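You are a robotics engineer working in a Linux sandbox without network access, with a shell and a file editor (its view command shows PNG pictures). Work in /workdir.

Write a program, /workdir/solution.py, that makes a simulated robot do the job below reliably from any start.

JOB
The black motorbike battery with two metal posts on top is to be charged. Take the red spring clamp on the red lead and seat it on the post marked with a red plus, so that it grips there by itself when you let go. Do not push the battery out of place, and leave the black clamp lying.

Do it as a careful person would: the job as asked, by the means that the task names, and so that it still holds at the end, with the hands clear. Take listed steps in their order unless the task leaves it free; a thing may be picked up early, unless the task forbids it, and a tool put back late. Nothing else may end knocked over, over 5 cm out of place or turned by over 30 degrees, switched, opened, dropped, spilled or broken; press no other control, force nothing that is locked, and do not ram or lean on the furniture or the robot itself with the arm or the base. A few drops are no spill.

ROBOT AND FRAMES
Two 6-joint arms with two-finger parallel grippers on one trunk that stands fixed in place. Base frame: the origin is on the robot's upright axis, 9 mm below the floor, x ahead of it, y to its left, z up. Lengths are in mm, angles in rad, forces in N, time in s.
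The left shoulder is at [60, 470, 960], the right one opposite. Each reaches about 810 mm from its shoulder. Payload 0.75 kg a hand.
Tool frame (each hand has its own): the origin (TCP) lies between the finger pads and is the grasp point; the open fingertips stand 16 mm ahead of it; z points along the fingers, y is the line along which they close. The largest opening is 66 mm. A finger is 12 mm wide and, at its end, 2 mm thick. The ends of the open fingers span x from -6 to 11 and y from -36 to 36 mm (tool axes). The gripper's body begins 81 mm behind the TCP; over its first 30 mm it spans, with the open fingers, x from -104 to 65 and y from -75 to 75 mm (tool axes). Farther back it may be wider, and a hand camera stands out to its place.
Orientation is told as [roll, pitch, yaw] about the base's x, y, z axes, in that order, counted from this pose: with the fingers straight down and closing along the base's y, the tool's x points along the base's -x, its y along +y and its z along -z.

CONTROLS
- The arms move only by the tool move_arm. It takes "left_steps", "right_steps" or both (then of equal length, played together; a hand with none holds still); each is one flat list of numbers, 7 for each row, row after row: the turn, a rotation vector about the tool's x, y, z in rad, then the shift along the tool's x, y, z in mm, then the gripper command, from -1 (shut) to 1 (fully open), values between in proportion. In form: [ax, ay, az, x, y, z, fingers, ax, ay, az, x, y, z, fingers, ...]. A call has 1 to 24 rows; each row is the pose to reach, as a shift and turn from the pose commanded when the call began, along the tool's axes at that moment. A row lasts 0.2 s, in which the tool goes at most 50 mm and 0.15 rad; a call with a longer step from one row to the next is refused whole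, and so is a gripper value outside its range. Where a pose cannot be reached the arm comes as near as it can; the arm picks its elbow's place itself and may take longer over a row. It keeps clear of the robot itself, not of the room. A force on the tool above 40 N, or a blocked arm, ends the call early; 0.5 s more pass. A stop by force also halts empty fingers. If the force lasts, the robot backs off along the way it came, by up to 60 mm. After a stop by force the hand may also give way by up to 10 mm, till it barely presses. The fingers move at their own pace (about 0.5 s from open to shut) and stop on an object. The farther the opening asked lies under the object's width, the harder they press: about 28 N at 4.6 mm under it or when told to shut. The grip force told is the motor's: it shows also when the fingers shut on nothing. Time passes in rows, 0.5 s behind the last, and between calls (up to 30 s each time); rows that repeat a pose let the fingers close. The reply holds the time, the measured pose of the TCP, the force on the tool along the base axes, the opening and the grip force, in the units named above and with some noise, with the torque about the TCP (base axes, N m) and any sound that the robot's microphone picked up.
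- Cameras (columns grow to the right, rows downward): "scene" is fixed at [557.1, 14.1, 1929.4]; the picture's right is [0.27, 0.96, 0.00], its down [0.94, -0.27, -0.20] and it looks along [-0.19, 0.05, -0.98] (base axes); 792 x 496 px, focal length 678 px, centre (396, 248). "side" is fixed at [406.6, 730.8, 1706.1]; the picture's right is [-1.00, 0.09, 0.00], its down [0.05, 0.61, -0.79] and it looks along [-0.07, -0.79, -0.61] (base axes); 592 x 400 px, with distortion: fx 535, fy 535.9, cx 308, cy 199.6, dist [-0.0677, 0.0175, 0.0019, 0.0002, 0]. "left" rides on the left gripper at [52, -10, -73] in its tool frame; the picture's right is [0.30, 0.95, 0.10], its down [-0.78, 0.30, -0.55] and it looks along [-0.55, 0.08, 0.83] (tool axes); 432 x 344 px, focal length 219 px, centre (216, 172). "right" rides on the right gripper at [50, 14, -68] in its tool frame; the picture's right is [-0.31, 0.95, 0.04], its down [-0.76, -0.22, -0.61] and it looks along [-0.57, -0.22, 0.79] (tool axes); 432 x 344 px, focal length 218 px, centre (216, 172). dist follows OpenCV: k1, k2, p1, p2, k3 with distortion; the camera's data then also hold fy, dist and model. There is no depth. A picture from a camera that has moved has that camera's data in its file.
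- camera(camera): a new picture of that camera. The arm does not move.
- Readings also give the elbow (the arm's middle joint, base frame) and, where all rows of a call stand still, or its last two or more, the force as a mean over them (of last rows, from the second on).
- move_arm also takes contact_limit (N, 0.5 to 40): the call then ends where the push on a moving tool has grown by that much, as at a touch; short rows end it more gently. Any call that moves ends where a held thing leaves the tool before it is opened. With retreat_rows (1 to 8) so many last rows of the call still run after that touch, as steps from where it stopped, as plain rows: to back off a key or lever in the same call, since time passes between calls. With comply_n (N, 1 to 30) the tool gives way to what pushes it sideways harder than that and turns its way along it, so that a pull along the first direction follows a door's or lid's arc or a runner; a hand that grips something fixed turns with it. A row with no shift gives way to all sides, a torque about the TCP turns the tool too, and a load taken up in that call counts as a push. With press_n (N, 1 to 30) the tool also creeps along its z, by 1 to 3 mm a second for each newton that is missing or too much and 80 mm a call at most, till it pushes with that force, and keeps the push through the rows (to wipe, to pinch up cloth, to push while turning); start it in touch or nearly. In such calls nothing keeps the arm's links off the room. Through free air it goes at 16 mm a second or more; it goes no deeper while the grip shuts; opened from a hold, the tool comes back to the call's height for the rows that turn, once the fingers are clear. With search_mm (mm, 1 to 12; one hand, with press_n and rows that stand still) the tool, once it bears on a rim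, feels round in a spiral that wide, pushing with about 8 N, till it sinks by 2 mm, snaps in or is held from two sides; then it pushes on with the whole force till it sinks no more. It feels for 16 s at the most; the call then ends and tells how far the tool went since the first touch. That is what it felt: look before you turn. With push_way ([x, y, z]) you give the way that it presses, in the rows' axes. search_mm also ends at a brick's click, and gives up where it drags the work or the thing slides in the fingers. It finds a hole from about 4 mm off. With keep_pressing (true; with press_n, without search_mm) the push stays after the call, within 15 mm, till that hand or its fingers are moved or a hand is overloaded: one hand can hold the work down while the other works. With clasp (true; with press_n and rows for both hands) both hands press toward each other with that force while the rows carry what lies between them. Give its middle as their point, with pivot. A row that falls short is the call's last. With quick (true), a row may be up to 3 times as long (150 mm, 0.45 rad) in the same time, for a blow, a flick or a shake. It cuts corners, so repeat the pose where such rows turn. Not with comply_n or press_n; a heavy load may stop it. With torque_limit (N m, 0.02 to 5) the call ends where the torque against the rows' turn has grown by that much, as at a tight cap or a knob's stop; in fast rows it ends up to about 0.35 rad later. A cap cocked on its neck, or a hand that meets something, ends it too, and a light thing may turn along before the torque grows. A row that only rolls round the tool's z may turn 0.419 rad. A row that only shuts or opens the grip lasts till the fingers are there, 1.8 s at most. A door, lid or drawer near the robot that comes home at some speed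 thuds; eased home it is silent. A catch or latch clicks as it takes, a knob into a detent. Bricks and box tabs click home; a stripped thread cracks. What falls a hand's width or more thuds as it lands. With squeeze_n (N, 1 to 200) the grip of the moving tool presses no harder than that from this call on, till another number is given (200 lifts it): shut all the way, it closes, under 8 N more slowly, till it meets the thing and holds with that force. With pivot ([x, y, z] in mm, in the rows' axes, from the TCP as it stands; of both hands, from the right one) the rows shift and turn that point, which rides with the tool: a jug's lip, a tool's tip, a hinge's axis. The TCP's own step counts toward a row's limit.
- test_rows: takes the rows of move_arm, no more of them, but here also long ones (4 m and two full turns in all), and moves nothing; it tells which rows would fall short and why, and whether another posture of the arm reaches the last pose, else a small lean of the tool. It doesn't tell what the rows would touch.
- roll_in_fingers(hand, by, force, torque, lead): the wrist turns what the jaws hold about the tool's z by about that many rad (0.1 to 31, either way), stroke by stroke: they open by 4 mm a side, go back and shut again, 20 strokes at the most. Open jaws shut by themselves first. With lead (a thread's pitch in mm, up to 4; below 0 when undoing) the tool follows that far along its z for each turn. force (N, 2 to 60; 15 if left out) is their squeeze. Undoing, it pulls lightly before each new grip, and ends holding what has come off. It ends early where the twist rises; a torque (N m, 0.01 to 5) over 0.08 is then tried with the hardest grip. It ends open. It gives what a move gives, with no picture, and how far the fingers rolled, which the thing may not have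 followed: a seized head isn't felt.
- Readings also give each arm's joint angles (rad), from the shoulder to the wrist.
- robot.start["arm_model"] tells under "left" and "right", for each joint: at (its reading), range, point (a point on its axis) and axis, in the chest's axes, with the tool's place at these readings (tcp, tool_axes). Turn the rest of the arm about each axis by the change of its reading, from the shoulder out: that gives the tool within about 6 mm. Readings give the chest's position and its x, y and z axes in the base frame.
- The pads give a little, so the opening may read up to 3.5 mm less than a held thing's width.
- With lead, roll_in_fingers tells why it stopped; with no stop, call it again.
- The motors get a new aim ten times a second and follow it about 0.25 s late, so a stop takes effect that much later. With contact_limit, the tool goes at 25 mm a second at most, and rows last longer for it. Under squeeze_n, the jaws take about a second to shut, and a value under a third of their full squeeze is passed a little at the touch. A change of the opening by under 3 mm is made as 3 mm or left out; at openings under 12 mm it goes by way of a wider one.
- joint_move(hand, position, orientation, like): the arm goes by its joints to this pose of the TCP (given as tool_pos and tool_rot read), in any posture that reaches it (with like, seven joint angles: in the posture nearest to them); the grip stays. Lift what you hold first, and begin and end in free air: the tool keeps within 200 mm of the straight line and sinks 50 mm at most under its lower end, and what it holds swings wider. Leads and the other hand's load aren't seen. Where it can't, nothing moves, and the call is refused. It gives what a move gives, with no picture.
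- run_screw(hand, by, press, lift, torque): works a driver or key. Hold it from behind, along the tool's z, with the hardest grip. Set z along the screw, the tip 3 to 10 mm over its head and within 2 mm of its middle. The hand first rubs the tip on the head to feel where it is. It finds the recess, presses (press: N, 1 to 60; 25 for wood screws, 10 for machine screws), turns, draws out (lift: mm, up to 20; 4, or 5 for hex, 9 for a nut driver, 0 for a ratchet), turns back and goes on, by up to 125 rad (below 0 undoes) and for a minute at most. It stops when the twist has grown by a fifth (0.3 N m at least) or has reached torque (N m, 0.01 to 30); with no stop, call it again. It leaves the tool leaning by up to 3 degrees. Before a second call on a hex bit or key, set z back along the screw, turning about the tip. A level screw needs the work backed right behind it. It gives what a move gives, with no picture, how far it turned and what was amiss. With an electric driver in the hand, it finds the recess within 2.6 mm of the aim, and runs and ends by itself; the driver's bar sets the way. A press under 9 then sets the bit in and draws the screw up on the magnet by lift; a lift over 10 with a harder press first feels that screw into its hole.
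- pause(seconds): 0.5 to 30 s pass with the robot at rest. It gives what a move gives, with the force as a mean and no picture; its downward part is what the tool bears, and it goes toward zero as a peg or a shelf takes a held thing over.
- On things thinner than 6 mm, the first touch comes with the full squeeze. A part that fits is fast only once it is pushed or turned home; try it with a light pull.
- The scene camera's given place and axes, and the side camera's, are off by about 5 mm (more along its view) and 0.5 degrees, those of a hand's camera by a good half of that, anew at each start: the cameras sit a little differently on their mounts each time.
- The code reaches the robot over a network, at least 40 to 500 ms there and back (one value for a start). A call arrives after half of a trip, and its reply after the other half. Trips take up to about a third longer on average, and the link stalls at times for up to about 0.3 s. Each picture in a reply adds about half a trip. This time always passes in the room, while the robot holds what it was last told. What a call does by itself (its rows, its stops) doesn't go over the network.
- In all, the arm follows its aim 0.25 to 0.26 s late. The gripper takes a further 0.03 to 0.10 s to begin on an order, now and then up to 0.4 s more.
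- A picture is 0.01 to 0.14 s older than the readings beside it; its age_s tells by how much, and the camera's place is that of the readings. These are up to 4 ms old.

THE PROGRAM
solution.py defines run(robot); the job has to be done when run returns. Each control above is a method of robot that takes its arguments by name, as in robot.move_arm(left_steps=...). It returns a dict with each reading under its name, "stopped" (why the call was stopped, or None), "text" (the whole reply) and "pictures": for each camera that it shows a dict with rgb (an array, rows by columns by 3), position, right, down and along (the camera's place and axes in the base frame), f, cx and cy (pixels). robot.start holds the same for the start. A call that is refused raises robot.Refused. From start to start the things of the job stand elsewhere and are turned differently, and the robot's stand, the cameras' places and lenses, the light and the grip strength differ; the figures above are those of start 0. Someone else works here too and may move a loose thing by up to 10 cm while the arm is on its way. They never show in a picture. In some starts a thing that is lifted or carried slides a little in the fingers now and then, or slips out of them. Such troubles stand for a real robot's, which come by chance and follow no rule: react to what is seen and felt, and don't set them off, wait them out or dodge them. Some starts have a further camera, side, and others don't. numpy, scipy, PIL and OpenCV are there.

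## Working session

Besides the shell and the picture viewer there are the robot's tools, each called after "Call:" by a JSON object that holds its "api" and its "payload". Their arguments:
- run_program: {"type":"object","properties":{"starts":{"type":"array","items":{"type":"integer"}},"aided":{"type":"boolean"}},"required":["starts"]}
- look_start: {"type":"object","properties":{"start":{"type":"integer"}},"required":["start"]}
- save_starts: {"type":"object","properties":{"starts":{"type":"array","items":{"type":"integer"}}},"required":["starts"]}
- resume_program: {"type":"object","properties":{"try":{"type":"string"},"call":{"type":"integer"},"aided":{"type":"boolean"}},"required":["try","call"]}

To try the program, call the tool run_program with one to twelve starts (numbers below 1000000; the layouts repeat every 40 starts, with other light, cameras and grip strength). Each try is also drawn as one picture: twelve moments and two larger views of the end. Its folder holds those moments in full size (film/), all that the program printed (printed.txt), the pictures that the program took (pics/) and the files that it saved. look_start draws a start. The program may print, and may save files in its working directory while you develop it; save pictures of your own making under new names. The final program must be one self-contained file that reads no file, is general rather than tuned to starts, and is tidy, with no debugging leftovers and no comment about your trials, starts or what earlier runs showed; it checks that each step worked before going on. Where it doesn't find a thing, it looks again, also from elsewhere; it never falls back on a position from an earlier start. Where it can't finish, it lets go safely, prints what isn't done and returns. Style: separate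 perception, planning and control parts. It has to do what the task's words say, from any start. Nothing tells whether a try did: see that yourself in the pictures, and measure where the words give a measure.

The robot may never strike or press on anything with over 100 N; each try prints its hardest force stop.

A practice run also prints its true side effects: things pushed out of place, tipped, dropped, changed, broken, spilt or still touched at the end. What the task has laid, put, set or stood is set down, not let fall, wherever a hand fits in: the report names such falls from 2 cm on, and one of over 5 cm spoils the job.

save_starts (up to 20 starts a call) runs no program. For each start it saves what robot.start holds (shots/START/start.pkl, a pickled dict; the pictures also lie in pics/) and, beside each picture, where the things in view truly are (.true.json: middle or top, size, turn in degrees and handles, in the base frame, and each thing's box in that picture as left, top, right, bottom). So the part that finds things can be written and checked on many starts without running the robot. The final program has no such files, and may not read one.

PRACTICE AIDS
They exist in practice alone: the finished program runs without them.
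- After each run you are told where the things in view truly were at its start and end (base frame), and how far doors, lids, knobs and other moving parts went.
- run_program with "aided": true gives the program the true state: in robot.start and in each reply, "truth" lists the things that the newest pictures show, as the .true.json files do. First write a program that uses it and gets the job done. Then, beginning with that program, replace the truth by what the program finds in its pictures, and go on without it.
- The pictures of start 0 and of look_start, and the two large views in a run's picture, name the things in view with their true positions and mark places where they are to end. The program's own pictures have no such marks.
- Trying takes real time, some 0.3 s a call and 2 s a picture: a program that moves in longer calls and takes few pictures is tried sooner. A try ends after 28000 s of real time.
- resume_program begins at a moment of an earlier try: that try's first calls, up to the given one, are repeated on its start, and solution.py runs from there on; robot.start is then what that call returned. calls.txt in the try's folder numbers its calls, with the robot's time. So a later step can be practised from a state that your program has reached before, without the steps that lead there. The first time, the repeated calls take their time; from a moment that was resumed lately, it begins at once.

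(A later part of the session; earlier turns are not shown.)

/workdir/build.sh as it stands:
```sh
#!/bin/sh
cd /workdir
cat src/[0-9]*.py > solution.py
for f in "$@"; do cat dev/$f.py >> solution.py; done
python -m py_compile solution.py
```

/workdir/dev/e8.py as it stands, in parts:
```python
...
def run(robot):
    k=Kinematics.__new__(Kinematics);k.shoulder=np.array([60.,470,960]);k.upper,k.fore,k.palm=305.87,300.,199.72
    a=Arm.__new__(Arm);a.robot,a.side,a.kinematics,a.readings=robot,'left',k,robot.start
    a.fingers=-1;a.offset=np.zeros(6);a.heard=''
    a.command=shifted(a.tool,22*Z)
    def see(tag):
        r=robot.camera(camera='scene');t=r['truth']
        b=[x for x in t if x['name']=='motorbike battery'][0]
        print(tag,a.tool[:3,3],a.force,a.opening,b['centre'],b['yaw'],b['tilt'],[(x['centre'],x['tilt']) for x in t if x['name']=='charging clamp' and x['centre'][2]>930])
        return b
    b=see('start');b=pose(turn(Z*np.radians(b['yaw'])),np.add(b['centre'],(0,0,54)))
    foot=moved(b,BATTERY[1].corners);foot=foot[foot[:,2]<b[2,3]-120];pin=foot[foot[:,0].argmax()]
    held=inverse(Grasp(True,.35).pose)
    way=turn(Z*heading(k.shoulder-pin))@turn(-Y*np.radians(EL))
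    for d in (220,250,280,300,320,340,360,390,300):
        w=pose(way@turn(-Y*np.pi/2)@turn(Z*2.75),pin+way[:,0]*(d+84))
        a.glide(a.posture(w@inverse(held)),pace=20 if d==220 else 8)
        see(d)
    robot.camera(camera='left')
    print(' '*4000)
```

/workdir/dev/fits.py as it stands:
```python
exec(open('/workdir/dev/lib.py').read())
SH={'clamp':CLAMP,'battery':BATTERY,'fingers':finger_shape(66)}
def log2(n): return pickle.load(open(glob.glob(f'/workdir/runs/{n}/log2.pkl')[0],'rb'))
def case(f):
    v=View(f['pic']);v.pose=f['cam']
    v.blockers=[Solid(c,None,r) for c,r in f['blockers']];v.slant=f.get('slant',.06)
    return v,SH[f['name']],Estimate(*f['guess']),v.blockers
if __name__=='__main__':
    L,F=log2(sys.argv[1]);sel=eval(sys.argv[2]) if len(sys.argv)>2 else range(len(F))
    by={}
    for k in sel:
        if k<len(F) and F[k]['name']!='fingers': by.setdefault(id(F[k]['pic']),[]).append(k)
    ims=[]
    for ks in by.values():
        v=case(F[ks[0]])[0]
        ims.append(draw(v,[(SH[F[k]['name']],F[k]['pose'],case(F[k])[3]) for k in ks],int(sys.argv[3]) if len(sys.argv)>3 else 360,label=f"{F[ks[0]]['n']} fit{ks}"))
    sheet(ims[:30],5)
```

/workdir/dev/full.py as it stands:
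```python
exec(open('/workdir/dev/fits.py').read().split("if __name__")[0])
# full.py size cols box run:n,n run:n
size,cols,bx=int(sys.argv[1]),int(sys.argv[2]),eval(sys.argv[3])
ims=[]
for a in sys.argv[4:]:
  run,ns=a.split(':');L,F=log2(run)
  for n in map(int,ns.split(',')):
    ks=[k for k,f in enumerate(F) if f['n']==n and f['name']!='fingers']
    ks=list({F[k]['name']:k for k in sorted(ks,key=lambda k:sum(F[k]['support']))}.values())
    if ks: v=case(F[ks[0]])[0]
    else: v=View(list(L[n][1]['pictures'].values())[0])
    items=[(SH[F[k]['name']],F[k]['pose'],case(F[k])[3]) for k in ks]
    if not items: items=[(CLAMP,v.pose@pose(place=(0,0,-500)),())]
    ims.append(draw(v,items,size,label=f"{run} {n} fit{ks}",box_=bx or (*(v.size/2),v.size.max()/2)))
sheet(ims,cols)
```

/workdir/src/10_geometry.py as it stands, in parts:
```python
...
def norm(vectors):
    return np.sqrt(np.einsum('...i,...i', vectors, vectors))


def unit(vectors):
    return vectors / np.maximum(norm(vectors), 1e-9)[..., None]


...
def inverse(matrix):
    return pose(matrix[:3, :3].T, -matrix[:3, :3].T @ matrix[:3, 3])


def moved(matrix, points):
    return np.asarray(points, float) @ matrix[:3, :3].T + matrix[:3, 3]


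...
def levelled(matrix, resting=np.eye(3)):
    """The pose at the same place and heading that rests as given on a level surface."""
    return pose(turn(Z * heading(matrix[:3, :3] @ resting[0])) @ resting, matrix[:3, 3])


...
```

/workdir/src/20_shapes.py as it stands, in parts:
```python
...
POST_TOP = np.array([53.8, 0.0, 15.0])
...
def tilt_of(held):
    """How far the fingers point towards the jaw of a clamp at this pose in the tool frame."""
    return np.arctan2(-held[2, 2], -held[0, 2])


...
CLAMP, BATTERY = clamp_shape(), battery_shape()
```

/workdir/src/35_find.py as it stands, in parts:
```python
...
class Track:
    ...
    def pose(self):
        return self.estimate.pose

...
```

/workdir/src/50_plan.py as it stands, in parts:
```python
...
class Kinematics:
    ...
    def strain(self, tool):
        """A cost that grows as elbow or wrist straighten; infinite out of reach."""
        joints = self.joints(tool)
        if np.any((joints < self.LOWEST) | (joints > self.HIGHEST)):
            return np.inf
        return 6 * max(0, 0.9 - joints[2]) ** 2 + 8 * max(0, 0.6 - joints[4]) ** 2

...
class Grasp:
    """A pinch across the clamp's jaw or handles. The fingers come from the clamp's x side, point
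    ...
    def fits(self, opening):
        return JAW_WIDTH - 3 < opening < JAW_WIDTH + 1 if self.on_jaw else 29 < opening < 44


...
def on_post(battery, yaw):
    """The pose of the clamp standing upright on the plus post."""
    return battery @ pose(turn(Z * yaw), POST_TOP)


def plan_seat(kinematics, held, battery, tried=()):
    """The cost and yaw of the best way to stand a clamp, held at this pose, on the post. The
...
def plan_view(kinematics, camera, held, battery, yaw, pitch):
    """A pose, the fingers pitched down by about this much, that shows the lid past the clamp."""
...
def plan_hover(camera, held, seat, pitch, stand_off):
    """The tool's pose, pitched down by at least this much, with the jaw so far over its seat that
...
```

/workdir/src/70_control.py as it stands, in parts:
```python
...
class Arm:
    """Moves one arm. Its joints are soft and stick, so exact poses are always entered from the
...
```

View /workdir/runs/026_start22/film.png

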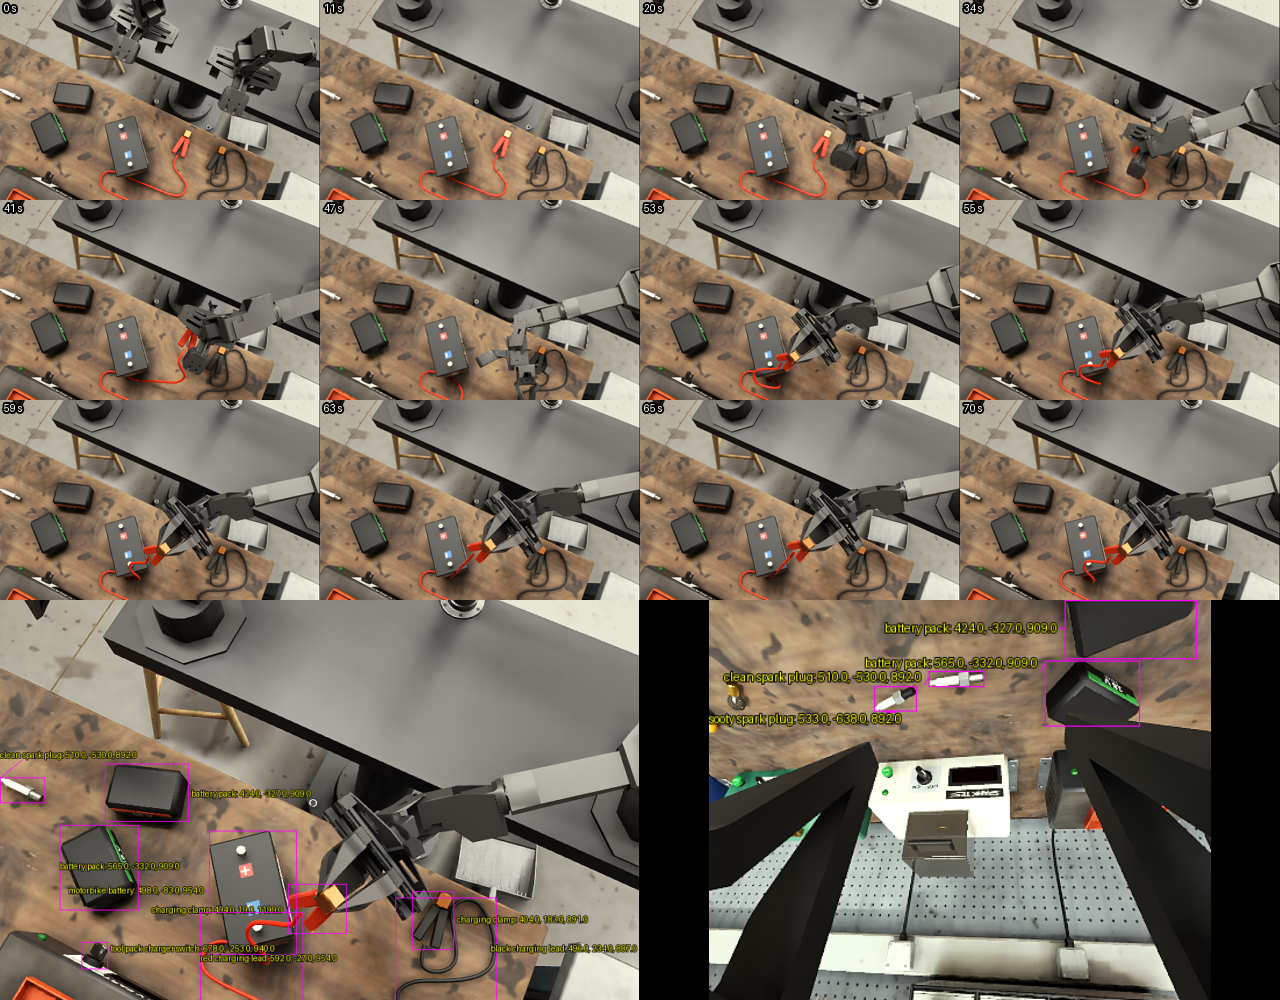

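```bash
cd /workdir && export OMP_NUM_THREADS=1 OPENBLAS_NUM_THREADS=1 && awk '/^21 l/,/^40 l/' runs/025_start93/printed.txt | awk '!/Q 0\.[0-5]/' | cut -c1-130; python dev/full.py 330 4 None 025_start93:25,27,29,31,33,35,37,39
```

```text
21 l pick_up>lift 44.2 [323.8, 45.8, 1045.1] e,w 0.87 1.539 F [6.2, -9.2, -1.4] gap 20.9  
22 cam scene
      fit20 battery [ 436.1  -84.1 1010.9] d [ 0.   0.  -0.1] [ 1.   1.3 -0. ] Q 0.91
      fit21 battery [ 436.   -84.2 1010.4] d [ 0.1  0.1 -0.6] [ 1.   1.1 -0.1] Q 0.92
23 cam left
      fit22 clamp [ 310.4   44.4 1036.7] d [ 0.2 -0.1 -0.1] [ 0.2 -0.1 -0.2] Q 0.79
24 l find_post>travel 49.4 [332.2, -54.5, 1092.4] e,w 0.88 1.087 F [-2.91, 17.29, -6.55] gap 20.9  
25 cam left
      fit25 clamp [ 329.9  -53.6 1079.9] d [ 2.8 -0.1  1.5] [  0.6 -22.7   0.4] Q 0.81
      fit29 clamp [ 326.3  -52.  1077.3] d [-9.7  0.   2.9] [-0.3  2.2 -0.5] Q 0.69
      fit30 clamp [ 329.4  -53.5 1080. ] d [-4.7  0.   3.6] [ 0.7 34.5  0.2] Q 0.81
      fit31 clamp [ 329.6  -53.5 1080. ] d [-3.1 -0.   2.4] [ 0.7 20.2  0.3] Q 0.81
      fit32 clamp [ 329.7  -53.5 1079.9] d [-1.2 -0.   1.6] [0.6 5.9 0.3] Q 0.81
      fit33 clamp [ 329.7  -53.5 1079.9] d [ 0.9 -0.   1.2] [ 0.6 -8.4  0.3] Q 0.81
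      fit34 clamp [ 329.6  -53.5 1080. ] d [ 3.1 -0.   1.3] [  0.6 -22.8   0.3] Q 0.81
      fit38 battery [443.5 -74.4 988.5] d [ -3.3 -11.9 -21.9] [-2.2 -3.3 -0.1] Q 0.98
26 l line_up>settle 54.7 [353.5, -46.7, 1046.1] e,w 1.07 0.904 F [0.2, -2.1, 4.7] gap 20.9  
27 cam left
      fit40 clamp [ 351.2  -45.2 1032.9] d [0.  0.  0.2] [ 0.6 -0.7  0.2] Q 0.88
      fit41 battery [448.7 -72.8 989.6] d [-4.2 -3.4  1.2] [-0.   0.3  0.6] Q 0.92
28 l line_up>settle 58.6 [392.1, -54.7, 1034.5] e,w 1.04 0.819 F [0.9, -2.7, 6.3] gap 20.9  
29 cam left
      fit42 clamp [ 391.1  -53.8 1021.7] d [-0.1 -0.   0.1] [0.5 0.1 0.1] Q 0.84
      fit43 battery [450.6 -73.1 991.7] d [-1.8 -0.5  2.2] [-0.1  0.2  0.2] Q 0.74
30 l line_up>settle 62.5 [398.5, -55.5, 1041.2] e,w 1.15 0.738 F [-2.1, 4.7, 2.7] gap 20.9  
31 cam left
      fit44 clamp [ 399.5  -55.5 1028.4] d [ 0.  -0.   0.1] [0.4 0.2 0.1] Q 0.71
      fit45 battery [454.  -71.2 993.5] d [-2.3 -3.   1.8] [-0.   0.4  0.6] Q 0.71
32 l line_up>settle 66.5 [400.3, -53.0, 1049.5] e,w 1.24 0.754 F [0.7, -2.1, 4.7] gap 20.9  
33 cam left
      fit46 clamp [ 403.1  -54.1 1036.8] d [-0.  -0.1  0. ] [ 0.4 -0.   0.2] Q 0.76
      fit47 battery [456.7 -70.1 995.7] d [-2.2 -2.   2.2] [0.1 0.6 0.4] Q 0.71
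34 l line_up>settle 70.2 [399.5, -52.4, 1051.3] e,w 1.32 0.829 F [1.5, -1.1, 4.6] gap 20.9  
35 cam left
      fit48 clamp [ 404.5  -54.5 1039.2] d [-0.2 -0.  -0. ] [ 0.5  0.3 -0.1] Q 0.77
      fit56 battery [458.2 -69.2 994.7] d [-1.1 -1.4 -1.1] [ 0.1 -2.2  0.3] Q 0.9
36 l line_up>settle 75.1 [401.1, -51.9, 1054.4] e,w 1.34 0.944 F [1.9, -1.9, 4.5] gap 20.9  
37 cam left
      fit57 clamp [ 407.1  -54.2 1043.3] d [ 0.4 -0.1 -0.2] [ 0.6 -2.5 -0.1] Q 0.76
      fit58 battery [458.9 -68.7 995.8] d [-0.4 -0.7  1.1] [0.2 0.3 0. ] Q 0.86
38 l line_up>settle 78.9 [402.8, -51.2, 1056.3] e,w 1.35 1.161 F [1.8, -2.3, 4.7] gap 20.9  
39 cam left
      fit59 clamp [ 410.1  -54.1 1047.7] d [ 1.1 -0.2  0.5] [-0.1 -7.8 -0.5] Q 0.72
Setback: the clamp has shifted too far between the fingers.
40 l put_down>travel 85.8 [390.2, 129.8, 1152.8] e,w 0.89 1.674 F [1.2, -2.7, -7.8] gap 20.9  
```

View /tmp/a.png

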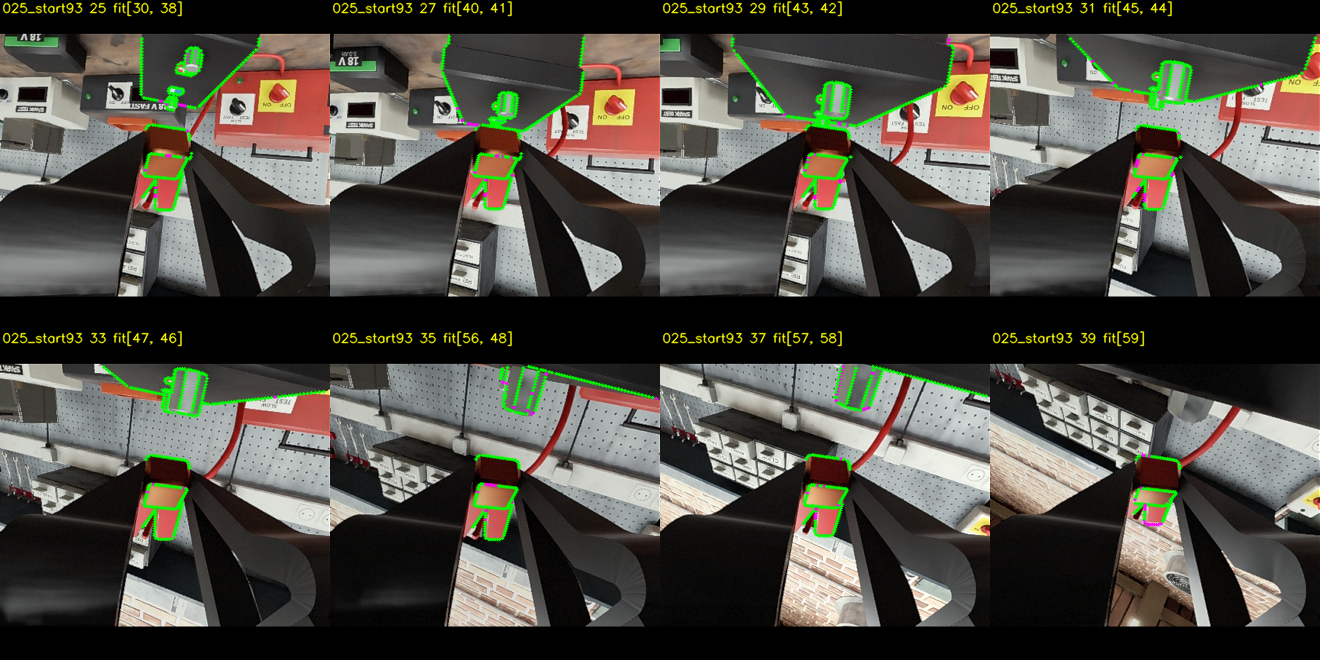

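```bash
cd /workdir && export OMP_NUM_THREADS=1 OPENBLAS_NUM_THREADS=1 && cat > dev/t_slack.py <<'EOF'
exec(open('/workdir/dev/fits.py').read().split("if __name__")[0])
class R: pass
def need(c,b):
    cs=moved(b,BATTERY[0].corners);return norm(moved(c,109*Z)-cs[np.argmax(cs@(1,0,1))])
for run,kb,kc,n in (('025_start22',22,24,20),('025_start93',21,22,23)):
    L,F=log2(run);r=R();r.start=L[0][1];a=Arm(r,'left');K=a.kinematics;cam=a.camera
    b=levelled(F[kb]['pose']);tool=F[kc]['cam']@inverse(cam.mount);held=inverse(tool)@F[kc]['pose']
    _,yaw=plan_seat(K,held,b);print(run,'tilt',tilt_of(held),'yaw',yaw)
    v=plan_view(K,cam,held,b,yaw,.8);print(' view',(inverse(b)@v@held)[:3,3],need(v@held,b),np.arcsin(-v[2,2]))
    for p,s in ((.62,45),(.55,10),(.38,2),(-9,0)):
        h=plan_hover(cam,held,on_post(b,yaw),p,s);print(' hover',p,s,(inverse(b)@h@held)[:3,3],need(h@held,b).round())
    eye = cam.mount[:3, 3];sight = unit(cam.outermost_sight + unit(held[:3, 3] - eye))
    for aim in (.6,.2):
      for distance in (150,185):
       for swing in (-.3,0,.3):
        out=[]
        for nod in np.arange(.5,1.25,.1):
            axes = (on_post(b, yaw+swing) @ Grasp(True, nod).pose)[:3, :3]
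            t = pose(axes, moved(b, POST_TOP * (aim,0,.6)) - axes @ (eye + distance * sight))
            out.append(f"{need(t@held,b):.0f}/{(inverse(b)@t@held)[2,3]:.0f}/{K.strain(t):.1f}")
        print('  ',aim,distance,swing,*out)
EOF
python dev/t_slack.py
```

```text
025_start22 tilt 0.22134387067218564 yaw 5.061454830783556
 view [ 73.59 -64.71  56.58] 226.65631547443354 0.5000000000000001
 hover 0.62 45 [ 74.34 -37.83  42.1 ] 200.0
 hover 0.55 10 [58.43 -8.56 31.67] 182.0
 hover 0.38 2 [54.74 -1.74 36.98] 192.0
 hover -9 0 [53.8  -0.   42.66] 203.0
   0.6 150 -0.3 200/47/0.2 196/51/0.0 193/54/0.6 189/57/inf 185/60/inf 181/62/inf 178/64/inf 174/65/inf
   0.6 150 0 200/47/0.1 195/51/0.7 189/54/inf 183/57/inf 177/60/inf 171/62/inf 165/64/inf 158/65/inf
   0.6 150 0.3 200/47/inf 193/51/inf 186/54/inf 178/57/inf 170/60/inf 161/62/inf 153/64/inf 145/65/inf
   0.6 185 -0.3 222/57/0.2 219/64/0.0 216/71/0.1 212/77/1.2 209/82/inf 205/87/inf 201/91/inf 197/94/inf
   0.6 185 0 227/57/0.0 222/64/0.2 216/71/1.3 210/77/inf 204/82/inf 198/87/inf 192/91/inf 186/94/inf
   0.6 185 0.3 229/57/inf 222/64/inf 215/71/inf 208/77/inf 200/82/inf 192/87/inf 184/91/inf 176/94/inf
   0.2 150 -0.3 188/47/0.2 184/51/0.0 180/54/0.5 177/57/2.7 173/60/inf 169/62/inf 165/64/inf 161/65/inf
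   0.2 150 0 188/47/0.0 183/51/0.5 177/54/2.0 171/57/inf 166/60/inf 160/62/inf 154/64/inf 148/65/inf
   0.2 150 0.3 188/47/inf 181/51/inf 174/54/inf 167/57/inf 160/60/inf 152/62/inf 144/64/inf 136/65/inf
   0.2 185 -0.3 211/57/0.3 208/64/0.0 204/71/0.1 200/77/1.0 197/82/inf 193/87/inf 189/91/inf 185/94/inf
   0.2 185 0 214/57/0.0 209/64/0.1 204/71/0.9 199/77/inf 193/82/inf 187/87/inf 181/91/inf 175/94/inf
   0.2 185 0.3 216/57/1.7 210/64/inf 203/71/inf 196/77/inf 189/82/inf 182/87/inf 174/91/inf 167/94/inf
025_start93 tilt 0.07466552937873445 yaw 6.19591884457987
 view [108.59  15.82  69.57] 207.98162160327445 0.7000000000000001
 hover 0.62 45 [96.51  5.04 42.26] 185.0
 hover 0.55 10 [63.46  1.12 31.31] 163.0
 hover 0.38 2 [55.78  0.23 32.12] 174.0
 hover -9 0 [53.8   0.   41.19] 202.0
   0.6 150 -0.3 194/45/0.2 188/50/0.0 182/54/0.0 176/58/0.0 170/62/0.4 163/65/2.5 157/68/inf 150/70/inf
   0.6 150 0 193/45/0.0 185/50/0.0 178/54/0.0 170/58/0.5 162/62/2.1 153/65/inf 145/68/inf 136/70/inf
   0.6 150 0.3 191/45/0.3 182/50/0.9 174/54/2.4 165/58/inf 156/62/inf 146/65/inf 136/68/inf 126/70/inf
   0.6 185 -0.3 221/54/0.1 216/62/0.0 210/70/0.0 204/77/0.0 198/83/0.2 191/89/1.7 185/94/inf 178/98/inf
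   0.6 185 0 222/54/0.0 215/62/0.0 208/70/0.0 201/77/0.3 193/83/1.8 185/89/inf 176/94/inf 168/98/inf
   0.6 185 0.3 220/54/0.3 213/62/0.9 205/70/2.8 197/77/inf 188/83/inf 179/89/inf 169/94/inf 159/98/inf
   0.2 150 -0.3 182/45/0.2 177/50/0.0 172/54/0.0 167/58/0.1 162/62/1.1 157/65/inf 152/68/inf 146/70/inf
   0.2 150 0 181/45/0.0 174/50/0.0 168/54/0.2 161/58/1.1 155/62/inf 148/65/inf 141/68/inf 133/70/inf
   0.2 150 0.3 179/45/0.7 172/50/1.9 164/54/inf 157/58/inf 149/62/inf 140/65/inf 132/68/inf 123/70/inf
   0.2 185 -0.3 207/54/0.1 202/62/0.0 198/70/0.0 193/77/0.0 188/83/0.6 183/89/inf 178/94/inf 173/98/inf
   0.2 185 0 208/54/0.0 202/62/0.0 196/70/0.1 190/77/0.8 184/83/inf 177/89/inf 170/94/inf 163/98/inf
   0.2 185 0.3 207/54/0.6 201/62/1.8 194/70/inf 187/77/inf 179/83/inf 172/89/inf 163/94/inf 155/98/inf
```

```bash
cd /workdir && sed -i 's/^EL=70/EL=62/; s/(220,250,280,300,320,340,360,390,300)/(220,340,365,390,415,440,300)/; s/Grasp(True,.35)/Grasp(True,.15)/' dev/e8.py && ./build.sh e8
```

```text
(no output)
```

Call:
{"api": "resume_program", "payload": {"try": "025_start22", "call": 18, "aided": true}}

```text
start 22: the program ran to its end; ended at 70 s after 17 calls; force stops 0; side effects: none; picture: runs/028_start22/film.png
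truly, at the start (base frame, mm): charging clamp middle [404.0, 63.0, 891.0], turned -90.0 degrees; motorbike battery middle [499.0, -80.0, 954.0], turned -138.0 degrees; charging clamp middle [404.0, 183.0, 891.0], turned -90.0 degrees; battery pack middle [424.0, -327.0, 909.0], turned -71.0 degrees; black charging lead middle [496.0, 234.0, 887.0]; red charging lead middle [586.0, 15.0, 887.0]; battery pack middle [565.0, -332.0, 909.0], turned -126.0 degrees
truly, at the end (base frame, mm): charging clamp middle [456.0, 53.0, 1174.0], turned 62.0 degrees; motorbike battery middle [493.0, -75.0, 951.0], turned -133.0 degrees; red charging lead middle [578.0, -14.0, 952.0]; charging clamp middle [404.0, 183.0, 891.0], turned -90.0 degrees; charger mode dial middle [679.0, 24.0, 968.0], turned to 0.0 degrees (shut 0.0, open 90.0); battery pack middle [424.0, -327.0, 909.0], turned -71.0 degrees; battery charger switch middle [679.0, 97.0, 940.0], turned to 0.0 degrees (shut 0.0, open 90.0); black charging lead middle [496.0, 234.0, 887.0]; clean spark plug middle [510.0, -530.0, 892.0], turned 0.0 degrees; sooty spark plug middle [533.0, -638.0, 892.0], turned 20.0 degrees; battery pack middle [565.0, -332.0, 909.0], turned -126.0 degrees
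truly, parts that move: charger mode dial turns from 0 (shut) to 90 (open) degrees: 0 at the start, 0 to 0 on the way, 0 at the end; battery charger switch turns from 0 (shut) to 90 (open) degrees: 0 at the start, 0 to 0 on the way, 0 at the end; electrics bench first drawer slides from 0 (shut) to 440 (open) mm: 0 at the start, 0 to 0 on the way, 0 at the end; electrics bench second drawer slides from 0 (shut) to 440 (open) mm: 0 at the start, 0 to 0 on the way, 0 at the end; tool pack charger switch turns from 0 (shut) to 90 (open) degrees: 0 at the start, 0 to 0 on the way, 0 at the end
```

Call:
{"api": "resume_program", "payload": {"try": "025_start93", "call": 21, "aided": true}}

```text
start 93: the program ran to its end; ended at 72 s after 17 calls; force stops 0; side effects: none; picture: runs/029_start93/film.png
truly, at the start (base frame, mm): charging clamp middle [357.0, 34.0, 885.0], turned -91.0 degrees; motorbike battery middle [442.0, -81.0, 948.0], turned 158.0 degrees; charging clamp middle [358.0, 154.0, 885.0], turned -91.0 degrees; black charging lead middle [463.0, 217.0, 881.0]; battery pack middle [375.0, -362.0, 903.0], turned -118.0 degrees; red charging lead middle [540.0, -14.0, 881.0]; charger mode dial middle [632.0, -7.0, 962.0], turned to 0.0 degrees (shut 0.0, open 90.0); battery charger switch middle [633.0, 66.0, 935.0], turned to 0.0 degrees (shut 0.0, open 90.0); battery pack middle [509.0, -362.0, 903.0], turned -98.0 degrees
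truly, at the end (base frame, mm): charging clamp middle [399.0, 39.0, 1182.0], turned 57.0 degrees; motorbike battery middle [442.0, -86.0, 945.0], turned 156.0 degrees; red charging lead middle [528.0, -40.0, 951.0]; battery pack middle [375.0, -362.0, 903.0], turned -118.0 degrees; charging clamp middle [358.0, 154.0, 885.0], turned -91.0 degrees; clean spark plug middle [405.0, -527.0, 887.0], turned -5.0 degrees; charger mode dial middle [632.0, -7.0, 962.0], turned to 0.0 degrees (shut 0.0, open 90.0); battery charger switch middle [633.0, 66.0, 935.0], turned to 0.0 degrees (shut 0.0, open 90.0); black charging lead middle [463.0, 217.0, 881.0]; battery pack middle [509.0, -362.0, 903.0], turned -98.0 degrees; sooty spark plug middle [480.0, -668.0, 887.0], turned 19.0 degrees; spark plug tester switch middle [625.0, -654.0, 935.0], turned to 0.0 degrees (shut 0.0, open 90.0)
truly, parts that move: charger mode dial turns from 0 (shut) to 90 (open) degrees: 0 at the start, 0 to 0 on the way, 0 at the end; battery charger switch turns from 0 (shut) to 90 (open) degrees: 0 at the start, 0 to 0 on the way, 0 at the end; electrics bench first drawer slides from 0 (shut) to 440 (open) mm: 0 at the start, 0 to 0 on the way, 0 at the end; spark plug tester switch turns from 0 (shut) to 90 (open) degrees: 0 at the start, 0 to 0 on the way, 0 at the end; tool pack charger switch turns from 0 (shut) to 90 (open) degrees: 0 at the start, 0 to 0 on the way, 0 at the end
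```

```bash
cd /workdir && for d in runs/028* runs/029*; do echo $d; cut -c1-200 $d/printed.txt | grep -v '^ *$'; done
```

```text
runs/028_start22
start [ 372.1   79.8 1048.8] [ 15.  -13.4   2.6] 21.2 [500.0, -80.0, 954.0] -138.0 2 [([399.0, 70.0, 1046.0], 84)]
220 [ 476.4   39.5 1143.9] [ 1.4 -1.1  3.8] 21.1 [500.0, -80.0, 954.0] -138.0 2 [([487.0, 25.0, 1111.0], 155)]
340 [ 439.5   73.5 1226.9] [ 10.6 -15.7  -3.2] 21.1 [499.0, -80.0, 954.0] -138.0 2 [([448.0, 58.0, 1194.0], 157)]
365 [ 437.3   77.5 1233.9] [ 15.2 -20.7 -10.1] 21.1 [499.0, -80.0, 954.0] -138.0 2 [([446.0, 62.0, 1201.0], 159)]
390 [ 422.9   91.9 1269.7] [ 6.8 -9.1 -3.4] 21.1 [493.0, -75.0, 951.0] -133.0 0 [([431.0, 76.0, 1237.0], 157)]
415 [ 414.5   99.3 1290.3] [ 1.4 -2.6 -8.8] 21.1 [493.0, -75.0, 951.0] -133.0 0 [([423.0, 83.0, 1258.0], 157)]
440 [ 406.3  109.5 1311.7] [  0.3  -0.5 -10.9] 21.1 [493.0, -75.0, 951.0] -133.0 0 [([414.0, 92.0, 1279.0], 157)]
300 [ 446.1   68.6 1206.5] [-9.3 14.   0.1] 21.1 [493.0, -75.0, 951.0] -133.0 0 [([456.0, 53.0, 1174.0], 156)]
runs/029_start93
start [ 324.1   45.9 1045. ] [ 7.3 -9.7 -0.3] 20.9 [442.0, -81.0, 948.0] 158.0 2 [([352.0, 37.0, 1037.0], 86)]
220 [ 428.2   43.6 1135.8] [-0.2  0.9  3.9] 20.9 [442.0, -81.0, 948.0] 158.0 2 [([428.0, 8.0, 1114.0], 146)]
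340 [ 396.8   77.  1208.4] [ 11.7 -18.7 -12.3] 20.9 [442.0, -82.0, 948.0] 157.0 2 [([396.0, 43.0, 1187.0], 149)]
365 [ 384.6   91.5 1243.9] [  5.8 -10.2  -3.9] 20.9 [442.0, -86.0, 945.0] 156.0 0 [([384.0, 58.0, 1224.0], 147)]
390 [ 375.7  100.  1266.6] [  5.4 -10.7  -4. ] 20.9 [442.0, -86.0, 945.0] 156.0 0 [([375.0, 67.0, 1247.0], 147)]
415 [ 368.6  109.7 1286.9] [ 2.9 -5.6 -6.9] 20.9 [442.0, -86.0, 945.0] 156.0 0 [([368.0, 77.0, 1267.0], 147)]
440 [ 360.3  118.9 1307.9] [ 0.6 -2.3 -8.9] 20.9 [442.0, -86.0, 945.0] 156.0 0 [([360.0, 86.0, 1289.0], 147)]
300 [ 400.    73.7 1203.3] [-4.3  4.7  3.5] 20.9 [442.0, -86.0, 945.0] 156.0 0 [([399.0, 39.0, 1182.0], 146)]
```

```bash
cd /workdir && for d in runs/02[0-4]*; do s=${d##*start}; case $((s%40)) in 0|5|9|15|19) echo $d $(grep 'lift' $d/printed.txt | head -2 | tail -1 | cut -c1-120);; esac; done; python - <<'EOF'
import cv2,numpy as np,glob,json
ims=[]
for s in (0,5,9,15,19,13,2,3,4,11,14,12):
    f=glob.glob(f'shots/{s}/pics/*scene.png')[0];c=json.load(open(f[:-4]+'.json'))
    b=[x for g in glob.glob(f'shots/{s}/pics/*.true.json') for x in (lambda t:t if isinstance(t,list) else t['things'])(json.load(open(g))) if x['name']=='motorbike battery'][0]
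    d=np.add(b['centre'],(20,30,0))-c['position'];u=c['cx']+c['f']*d@c['right']/(d@c['along']);v=c['cy']+c['f']*d@c['down']/(d@c['along'])
    r=int(c['f']*380/np.linalg.norm(d));im=cv2.resize(cv2.getRectSubPix(cv2.imread(f),(r,r),(u,v)),(320,320),interpolation=cv2.INTER_CUBIC)
    cv2.putText(im,f"{s} t{b['tilt']}",(5,20),0,.7,(0,255,255),2);ims.append(im)
cv2.imwrite('/tmp/a.png',np.vstack([np.hstack(ims[i:i+4]) for i in (0,4,8)]))
EOF
```

```text
runs/021_start15 18 l pick_up>lift 37.9 [378.2, 189.2, 1034.4] e,w 0.76 2.068 F [0.5, 0.6, -7.5] gap 20.9
runs/021_start45 17 l pick_up>lift 29.9 [348.0, 201.0, 1045.7] e,w 1.05 1.881 F [-1.1, -0.6, -8.3] gap 21.1
runs/021_start9 17 l pick_up>lift 26.6 [352.7, 219.5, 1042.7] e,w 1.06 1.904 F [0.9, -0.1, -7.9] gap 21.0
runs/022_start15 18 l pick_up>lift 38.5 [377.5, 188.7, 1034.7] e,w 0.76 2.061 F [0.6, 1.0, -8.9] gap 20.9
runs/022_start40 18 l pick_up>lift 33.9 [338.8, 87.9, 1056.2] e,w 0.64 1.901 F [18.5, -19.5, 5.4] gap 21.4
runs/022_start45 17 l pick_up>lift 30.6 [348.6, 200.0, 1045.7] e,w 1.04 1.885 F [-2.0, -0.4, -8.2] gap 21.1
runs/022_start49 17 l pick_up>lift 33.3 [351.7, 220.2, 1043.6] e,w 1.07 1.89 F [1.1, -1.5, -8.2] gap 20.9
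runs/022_start55 19 l pick_up>lift 39.1 [377.0, 190.7, 1020.7] e,w 0.83 2.009 F [-9.7, 6.7, -5.9] gap 0.0 stopped in row 7 (left hand): t
```

View /tmp/a.png

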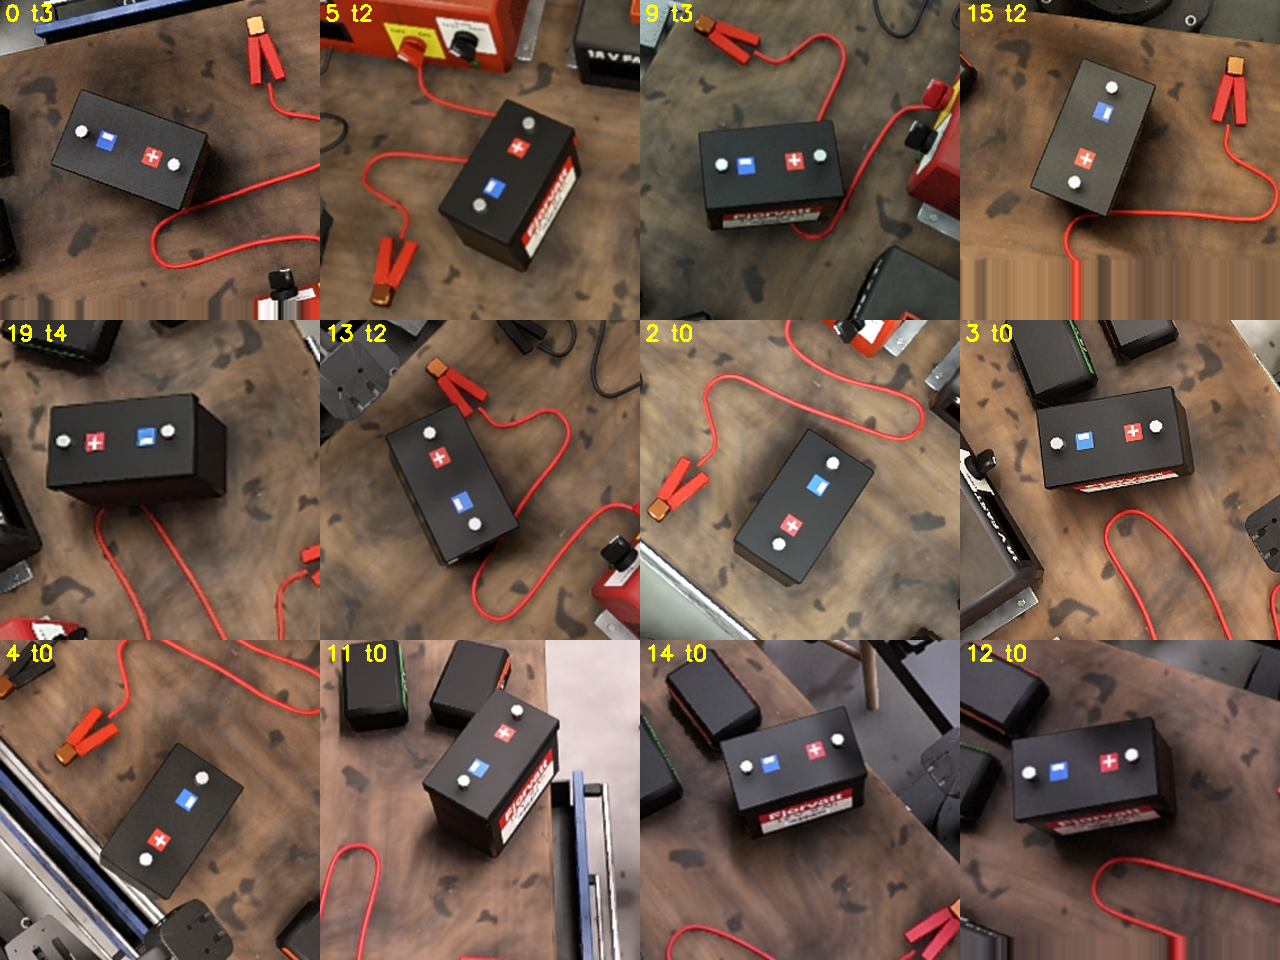

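```bash
cd /workdir && sed -i 's/^EL=62/EL=63/; s/(220,340,365,390,415,440,300)/(220,260,290,315,340,365,390,415,300)/; s/Grasp(True,.15)/Grasp(True,.3)/' dev/e8.py && ./build.sh e8
```

```text
(no output)
```

Call:
{"api": "resume_program", "payload": {"try": "022_start49", "call": 17, "aided": true}}

```text
start 49: the program ran to its end; ended at 65 s after 21 calls; force stops 0; side effects: none; picture: runs/030_start49/film.png
truly, at the start (base frame, mm): charging clamp middle [381.0, 222.0, 886.0], turned -90.0 degrees; motorbike battery middle [518.0, 60.0, 950.0], turned 34.0 degrees; clean spark plug middle [445.0, -424.0, 887.0], turned 3.0 degrees; charging clamp middle [380.0, 342.0, 886.0], turned -90.0 degrees; sooty spark plug middle [519.0, -502.0, 887.0], turned 26.0 degrees; red charging lead middle [560.0, 175.0, 882.0]; charger mode dial middle [656.0, 184.0, 963.0], turned to 0.0 degrees (shut 0.0, open 90.0); black charging lead middle [511.0, 404.0, 882.0]; battery pack middle [401.0, -162.0, 904.0], turned -114.0 degrees; tail lamp bulb middle [473.0, -738.0, 889.0], turned -30.0 degrees; spark plug tester switch middle [658.0, -463.0, 935.0], turned to 0.0 degrees (shut 0.0, open 90.0); battery charger switch middle [656.0, 257.0, 935.0], turned to 0.0 degrees (shut 0.0, open 90.0); spark plug tester test button middle [661.0, -543.0, 918.0], slid to -0.0 (shut 0.0, open 5.0)
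truly, at the end (base frame, mm): charging clamp middle [480.0, 175.0, 1184.0], turned 76.0 degrees; motorbike battery middle [521.0, 51.0, 949.0], turned 29.0 degrees; red charging lead middle [570.0, 140.0, 949.0]; charger mode dial middle [656.0, 184.0, 963.0], turned to 0.0 degrees (shut 0.0, open 90.0); clean spark plug middle [445.0, -424.0, 887.0], turned 3.0 degrees; battery charger switch middle [656.0, 257.0, 935.0], turned to 0.0 degrees (shut 0.0, open 90.0); sooty spark plug middle [519.0, -502.0, 887.0], turned 26.0 degrees; charging clamp middle [380.0, 342.0, 886.0], turned -90.0 degrees; black charging lead middle [511.0, 404.0, 882.0]; battery pack middle [401.0, -162.0, 904.0], turned -114.0 degrees; tail lamp bulb middle [473.0, -738.0, 889.0], turned -30.0 degrees; spark plug tester switch middle [658.0, -463.0, 935.0], turned to 0.0 degrees (shut 0.0, open 90.0); tool pack charger switch middle [657.0, -93.0, 935.0], turned to 0.0 degrees (shut 0.0, open 90.0); fuel injector middle [790.0, -80.0, 1312.0], turned -86.0 degrees; spark plug tester test button middle [661.0, -543.0, 918.0], slid to -0.0 (shut 0.0, open 5.0)
truly, parts that move: charger mode dial turns from 0 (shut) to 90 (open) degrees: 0 at the start, 0 to 0 on the way, 0 at the end; spark plug tester switch turns from 0 (shut) to 90 (open) degrees: 0 at the start, 0 to 0 on the way, 0 at the end; battery charger switch turns from 0 (shut) to 90 (open) degrees: 0 at the start, 0 to 0 on the way, 0 at the end; spark plug tester test button slides from 0 (shut) to 5 (open) mm: -0 at the start, -0 to -0 on the way, -0 at the end; electrics bench first drawer slides from 0 (shut) to 440 (open) mm: 0 at the start, 0 to 0 on the way, 0 at the end; electrics bench second drawer slides from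 0 (shut) to 440 (open) mm: 0 at the start, 0 to 0 on the way, 0 at the end; tool pack charger switch turns from 0 (shut) to 90 (open) degrees: 0 at the start, 0 to 0 on the way, 0 at the end; electrics bench third drawer slides from 0 (shut) to 440 (open) mm: 38.9 at the start, 38.9 to 38.9 on the way, 38.9 at the end
```

Call:
{"api": "resume_program", "payload": {"try": "022_start45", "call": 17, "aided": true}}

```text
start 45: the program ran to its end; ended at 59 s after 21 calls; force stops 0; side effects: none; picture: runs/031_start45/film.png
truly, at the start (base frame, mm): charging clamp middle [377.0, 196.0, 884.0], turned -91.0 degrees; motorbike battery middle [480.0, 56.0, 948.0], turned -18.0 degrees; clean spark plug middle [435.0, -464.0, 886.0], turned -18.0 degrees; charging clamp middle [379.0, 316.0, 884.0], turned -91.0 degrees; sooty spark plug middle [496.0, -507.0, 886.0], turned 19.0 degrees; red charging lead middle [554.0, 147.0, 880.0]; black charging lead middle [502.0, 376.0, 880.0]; battery pack middle [393.0, -185.0, 903.0], turned -138.0 degrees; charger mode dial middle [652.0, 153.0, 962.0], turned to 0.0 degrees (shut 0.0, open 90.0); spark plug tester switch middle [640.0, -494.0, 934.0], turned to 0.0 degrees (shut 0.0, open 90.0); battery charger switch middle [653.0, 226.0, 934.0], turned to 0.0 degrees (shut 0.0, open 90.0); tail lamp bulb middle [450.0, -766.0, 888.0], turned -31.0 degrees; spark plug tester test button middle [642.0, -574.0, 917.0], slid to -0.0 (shut 0.0, open 5.0); battery pack middle [527.0, -196.0, 903.0], turned -83.0 degrees; spark plug tester hood middle [737.0, -471.0, 1053.0], turned to -0.0 degrees (shut 0.0, open 100.0)
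truly, at the end (base frame, mm): charging clamp middle [436.0, 178.0, 1181.0], turned 72.0 degrees; motorbike battery middle [478.0, 45.0, 947.0], turned -25.0 degrees; red charging lead middle [555.0, 116.0, 955.0]; clean spark plug middle [435.0, -464.0, 886.0], turned -18.0 degrees; sooty spark plug middle [496.0, -507.0, 886.0], turned 19.0 degrees; charger mode dial middle [652.0, 153.0, 962.0], turned to 0.0 degrees (shut 0.0, open 90.0); charging clamp middle [379.0, 316.0, 884.0], turned -91.0 degrees; battery charger switch middle [653.0, 226.0, 934.0], turned to 0.0 degrees (shut 0.0, open 90.0); black charging lead middle [502.0, 376.0, 880.0]; battery pack middle [393.0, -185.0, 903.0], turned -138.0 degrees; spark plug tester switch middle [640.0, -494.0, 934.0], turned to 0.0 degrees (shut 0.0, open 90.0); tail lamp bulb middle [450.0, -766.0, 888.0], turned -31.0 degrees; spark plug tester test button middle [642.0, -574.0, 917.0], slid to -0.0 (shut 0.0, open 5.0); battery pack middle [527.0, -196.0, 903.0], turned -83.0 degrees; spark plug tester hood middle [737.0, -471.0, 1053.0], turned to -0.0 degrees (shut 0.0, open 100.0)
truly, parts that move: charger mode dial turns from 0 (shut) to 90 (open) degrees: 0 at the start, 0 to 0 on the way, 0 at the end; spark plug tester switch turns from 0 (shut) to 90 (open) degrees: 0 at the start, 0 to 0 on the way, 0 at the end; battery charger switch turns from 0 (shut) to 90 (open) degrees: 0 at the start, 0 to 0 on the way, 0 at the end; spark plug tester test button slides from 0 (shut) to 5 (open) mm: -0 at the start, -0 to -0 on the way, -0 at the end; spark plug tester hood turns from 0 (shut) to 100 (open) degrees: -0 at the start, -0 to -0 on the way, -0 at the end; electrics bench first drawer slides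 from 0 (shut) to 440 (open) mm: 0 at the start, 0 to 0 on the way, 0 at the end; electrics bench second drawer slides from 0 (shut) to 440 (open) mm: 0 at the start, 0 to 0 on the way, 0 at the end; tool pack charger switch turns from 0 (shut) to 90 (open) degrees: 0 at the start, 0 to 0 on the way, 0 at the end
```

```bash
cd /workdir && for d in runs/030* runs/031*; do echo $d; cut -c1-200 $d/printed.txt | grep -v '^ *$'; done
```

```text
runs/030_start49
start [ 351.5  220.3 1043.8] [ 0.8 -0.3 -9.1] 20.9 [518.0, 60.0, 950.0] 34.0 3 [([380.0, 222.0, 1037.0], 96)]
220 [ 487.7  151.7 1138.9] [ 1.2 -0.5  4.4] 20.9 [518.0, 60.0, 950.0] 34.0 3 [([512.0, 155.0, 1119.0], 149)]
260 [ 476.9  156.2 1155.9] [ 11.5 -11.   -7.9] 20.9 [518.0, 60.0, 950.0] 34.0 3 [([502.0, 160.0, 1135.0], 151)]
290 [ 465.5  164.2 1183.1] [ 10.9 -10.9  -7.5] 20.9 [518.0, 60.0, 950.0] 34.0 3 [([490.0, 168.0, 1162.0], 151)]
315 [ 456.3  171.5 1205.7] [ 10.9 -10.6  -6.7] 20.9 [518.0, 60.0, 950.0] 34.0 3 [([481.0, 175.0, 1184.0], 151)]
340 [ 446.   178.1 1226.8] [ 11.6 -10.9  -6.3] 20.9 [518.0, 60.0, 950.0] 34.0 3 [([471.0, 182.0, 1205.0], 151)]
365 [ 442.3  180.1 1236.2] [ 13.7 -15.5 -12.6] 20.9 [518.0, 58.0, 950.0] 33.0 3 [([467.0, 184.0, 1214.0], 153)]
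390 [ 434.5  184.8 1254.9] [ 15.1 -16.2 -14.1] 20.9 [518.0, 56.0, 950.0] 32.0 3 [([459.0, 189.0, 1232.0], 154)]
415 [ 425.6  190.5 1275.3] [ 12.3 -14.8 -15.4] 20.9 [521.0, 51.0, 950.0] 29.0 3 [([450.0, 195.0, 1252.0], 154)]
300 [ 454.7  171.8 1204.6] [-9.8  9.7  2. ] 20.9 [521.0, 51.0, 949.0] 29.0 3 [([480.0, 175.0, 1184.0], 151)]
runs/031_start45
start [ 348.6  199.8 1045.6] [-1.1 -0.6 -9.1] 21.1 [480.0, 56.0, 948.0] -18.0 2 [([376.0, 198.0, 1037.0], 95)]
220 [ 451.7  164.7 1140. ] [1.6 0.4 5.2] 21.1 [480.0, 56.0, 948.0] -18.0 2 [([471.0, 159.0, 1119.0], 150)]
260 [ 440.1  167.7 1157.6] [  8.6 -11.3  -8.4] 21.1 [480.0, 56.0, 948.0] -18.0 2 [([459.0, 162.0, 1135.0], 152)]
290 [ 427.7  178.2 1183.8] [ 9.4 -9.9 -7.4] 21.1 [480.0, 56.0, 948.0] -18.0 2 [([446.0, 173.0, 1162.0], 152)]
315 [ 418.2  183.4 1206.9] [  8.8 -10.7  -6.8] 21.1 [480.0, 56.0, 948.0] -18.0 2 [([437.0, 178.0, 1185.0], 152)]
340 [ 408.7  191.2 1225.6] [ 10.7 -11.9  -6.1] 21.1 [480.0, 56.0, 948.0] -18.0 2 [([427.0, 186.0, 1204.0], 153)]
365 [ 405.   191.4 1234.8] [ 13.8 -16.3 -13.8] 21.1 [480.0, 54.0, 948.0] -18.0 2 [([423.0, 187.0, 1212.0], 155)]
390 [ 396.   198.6 1257.7] [ 12.7 -14.5 -14.2] 21.1 [478.0, 43.0, 948.0] -23.0 4 [([414.0, 194.0, 1236.0], 155)]
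415 [ 384.8  206.7 1279.4] [  8.4  -8.7 -14.7] 21.1 [478.0, 39.0, 948.0] -25.0 4 [([403.0, 202.0, 1257.0], 155)]
300 [ 417.7  183.5 1202.2] [-8.7  9.9  1.8] 21.0 [478.0, 45.0, 947.0] -25.0 2 [([436.0, 178.0, 1181.0], 152)]
```

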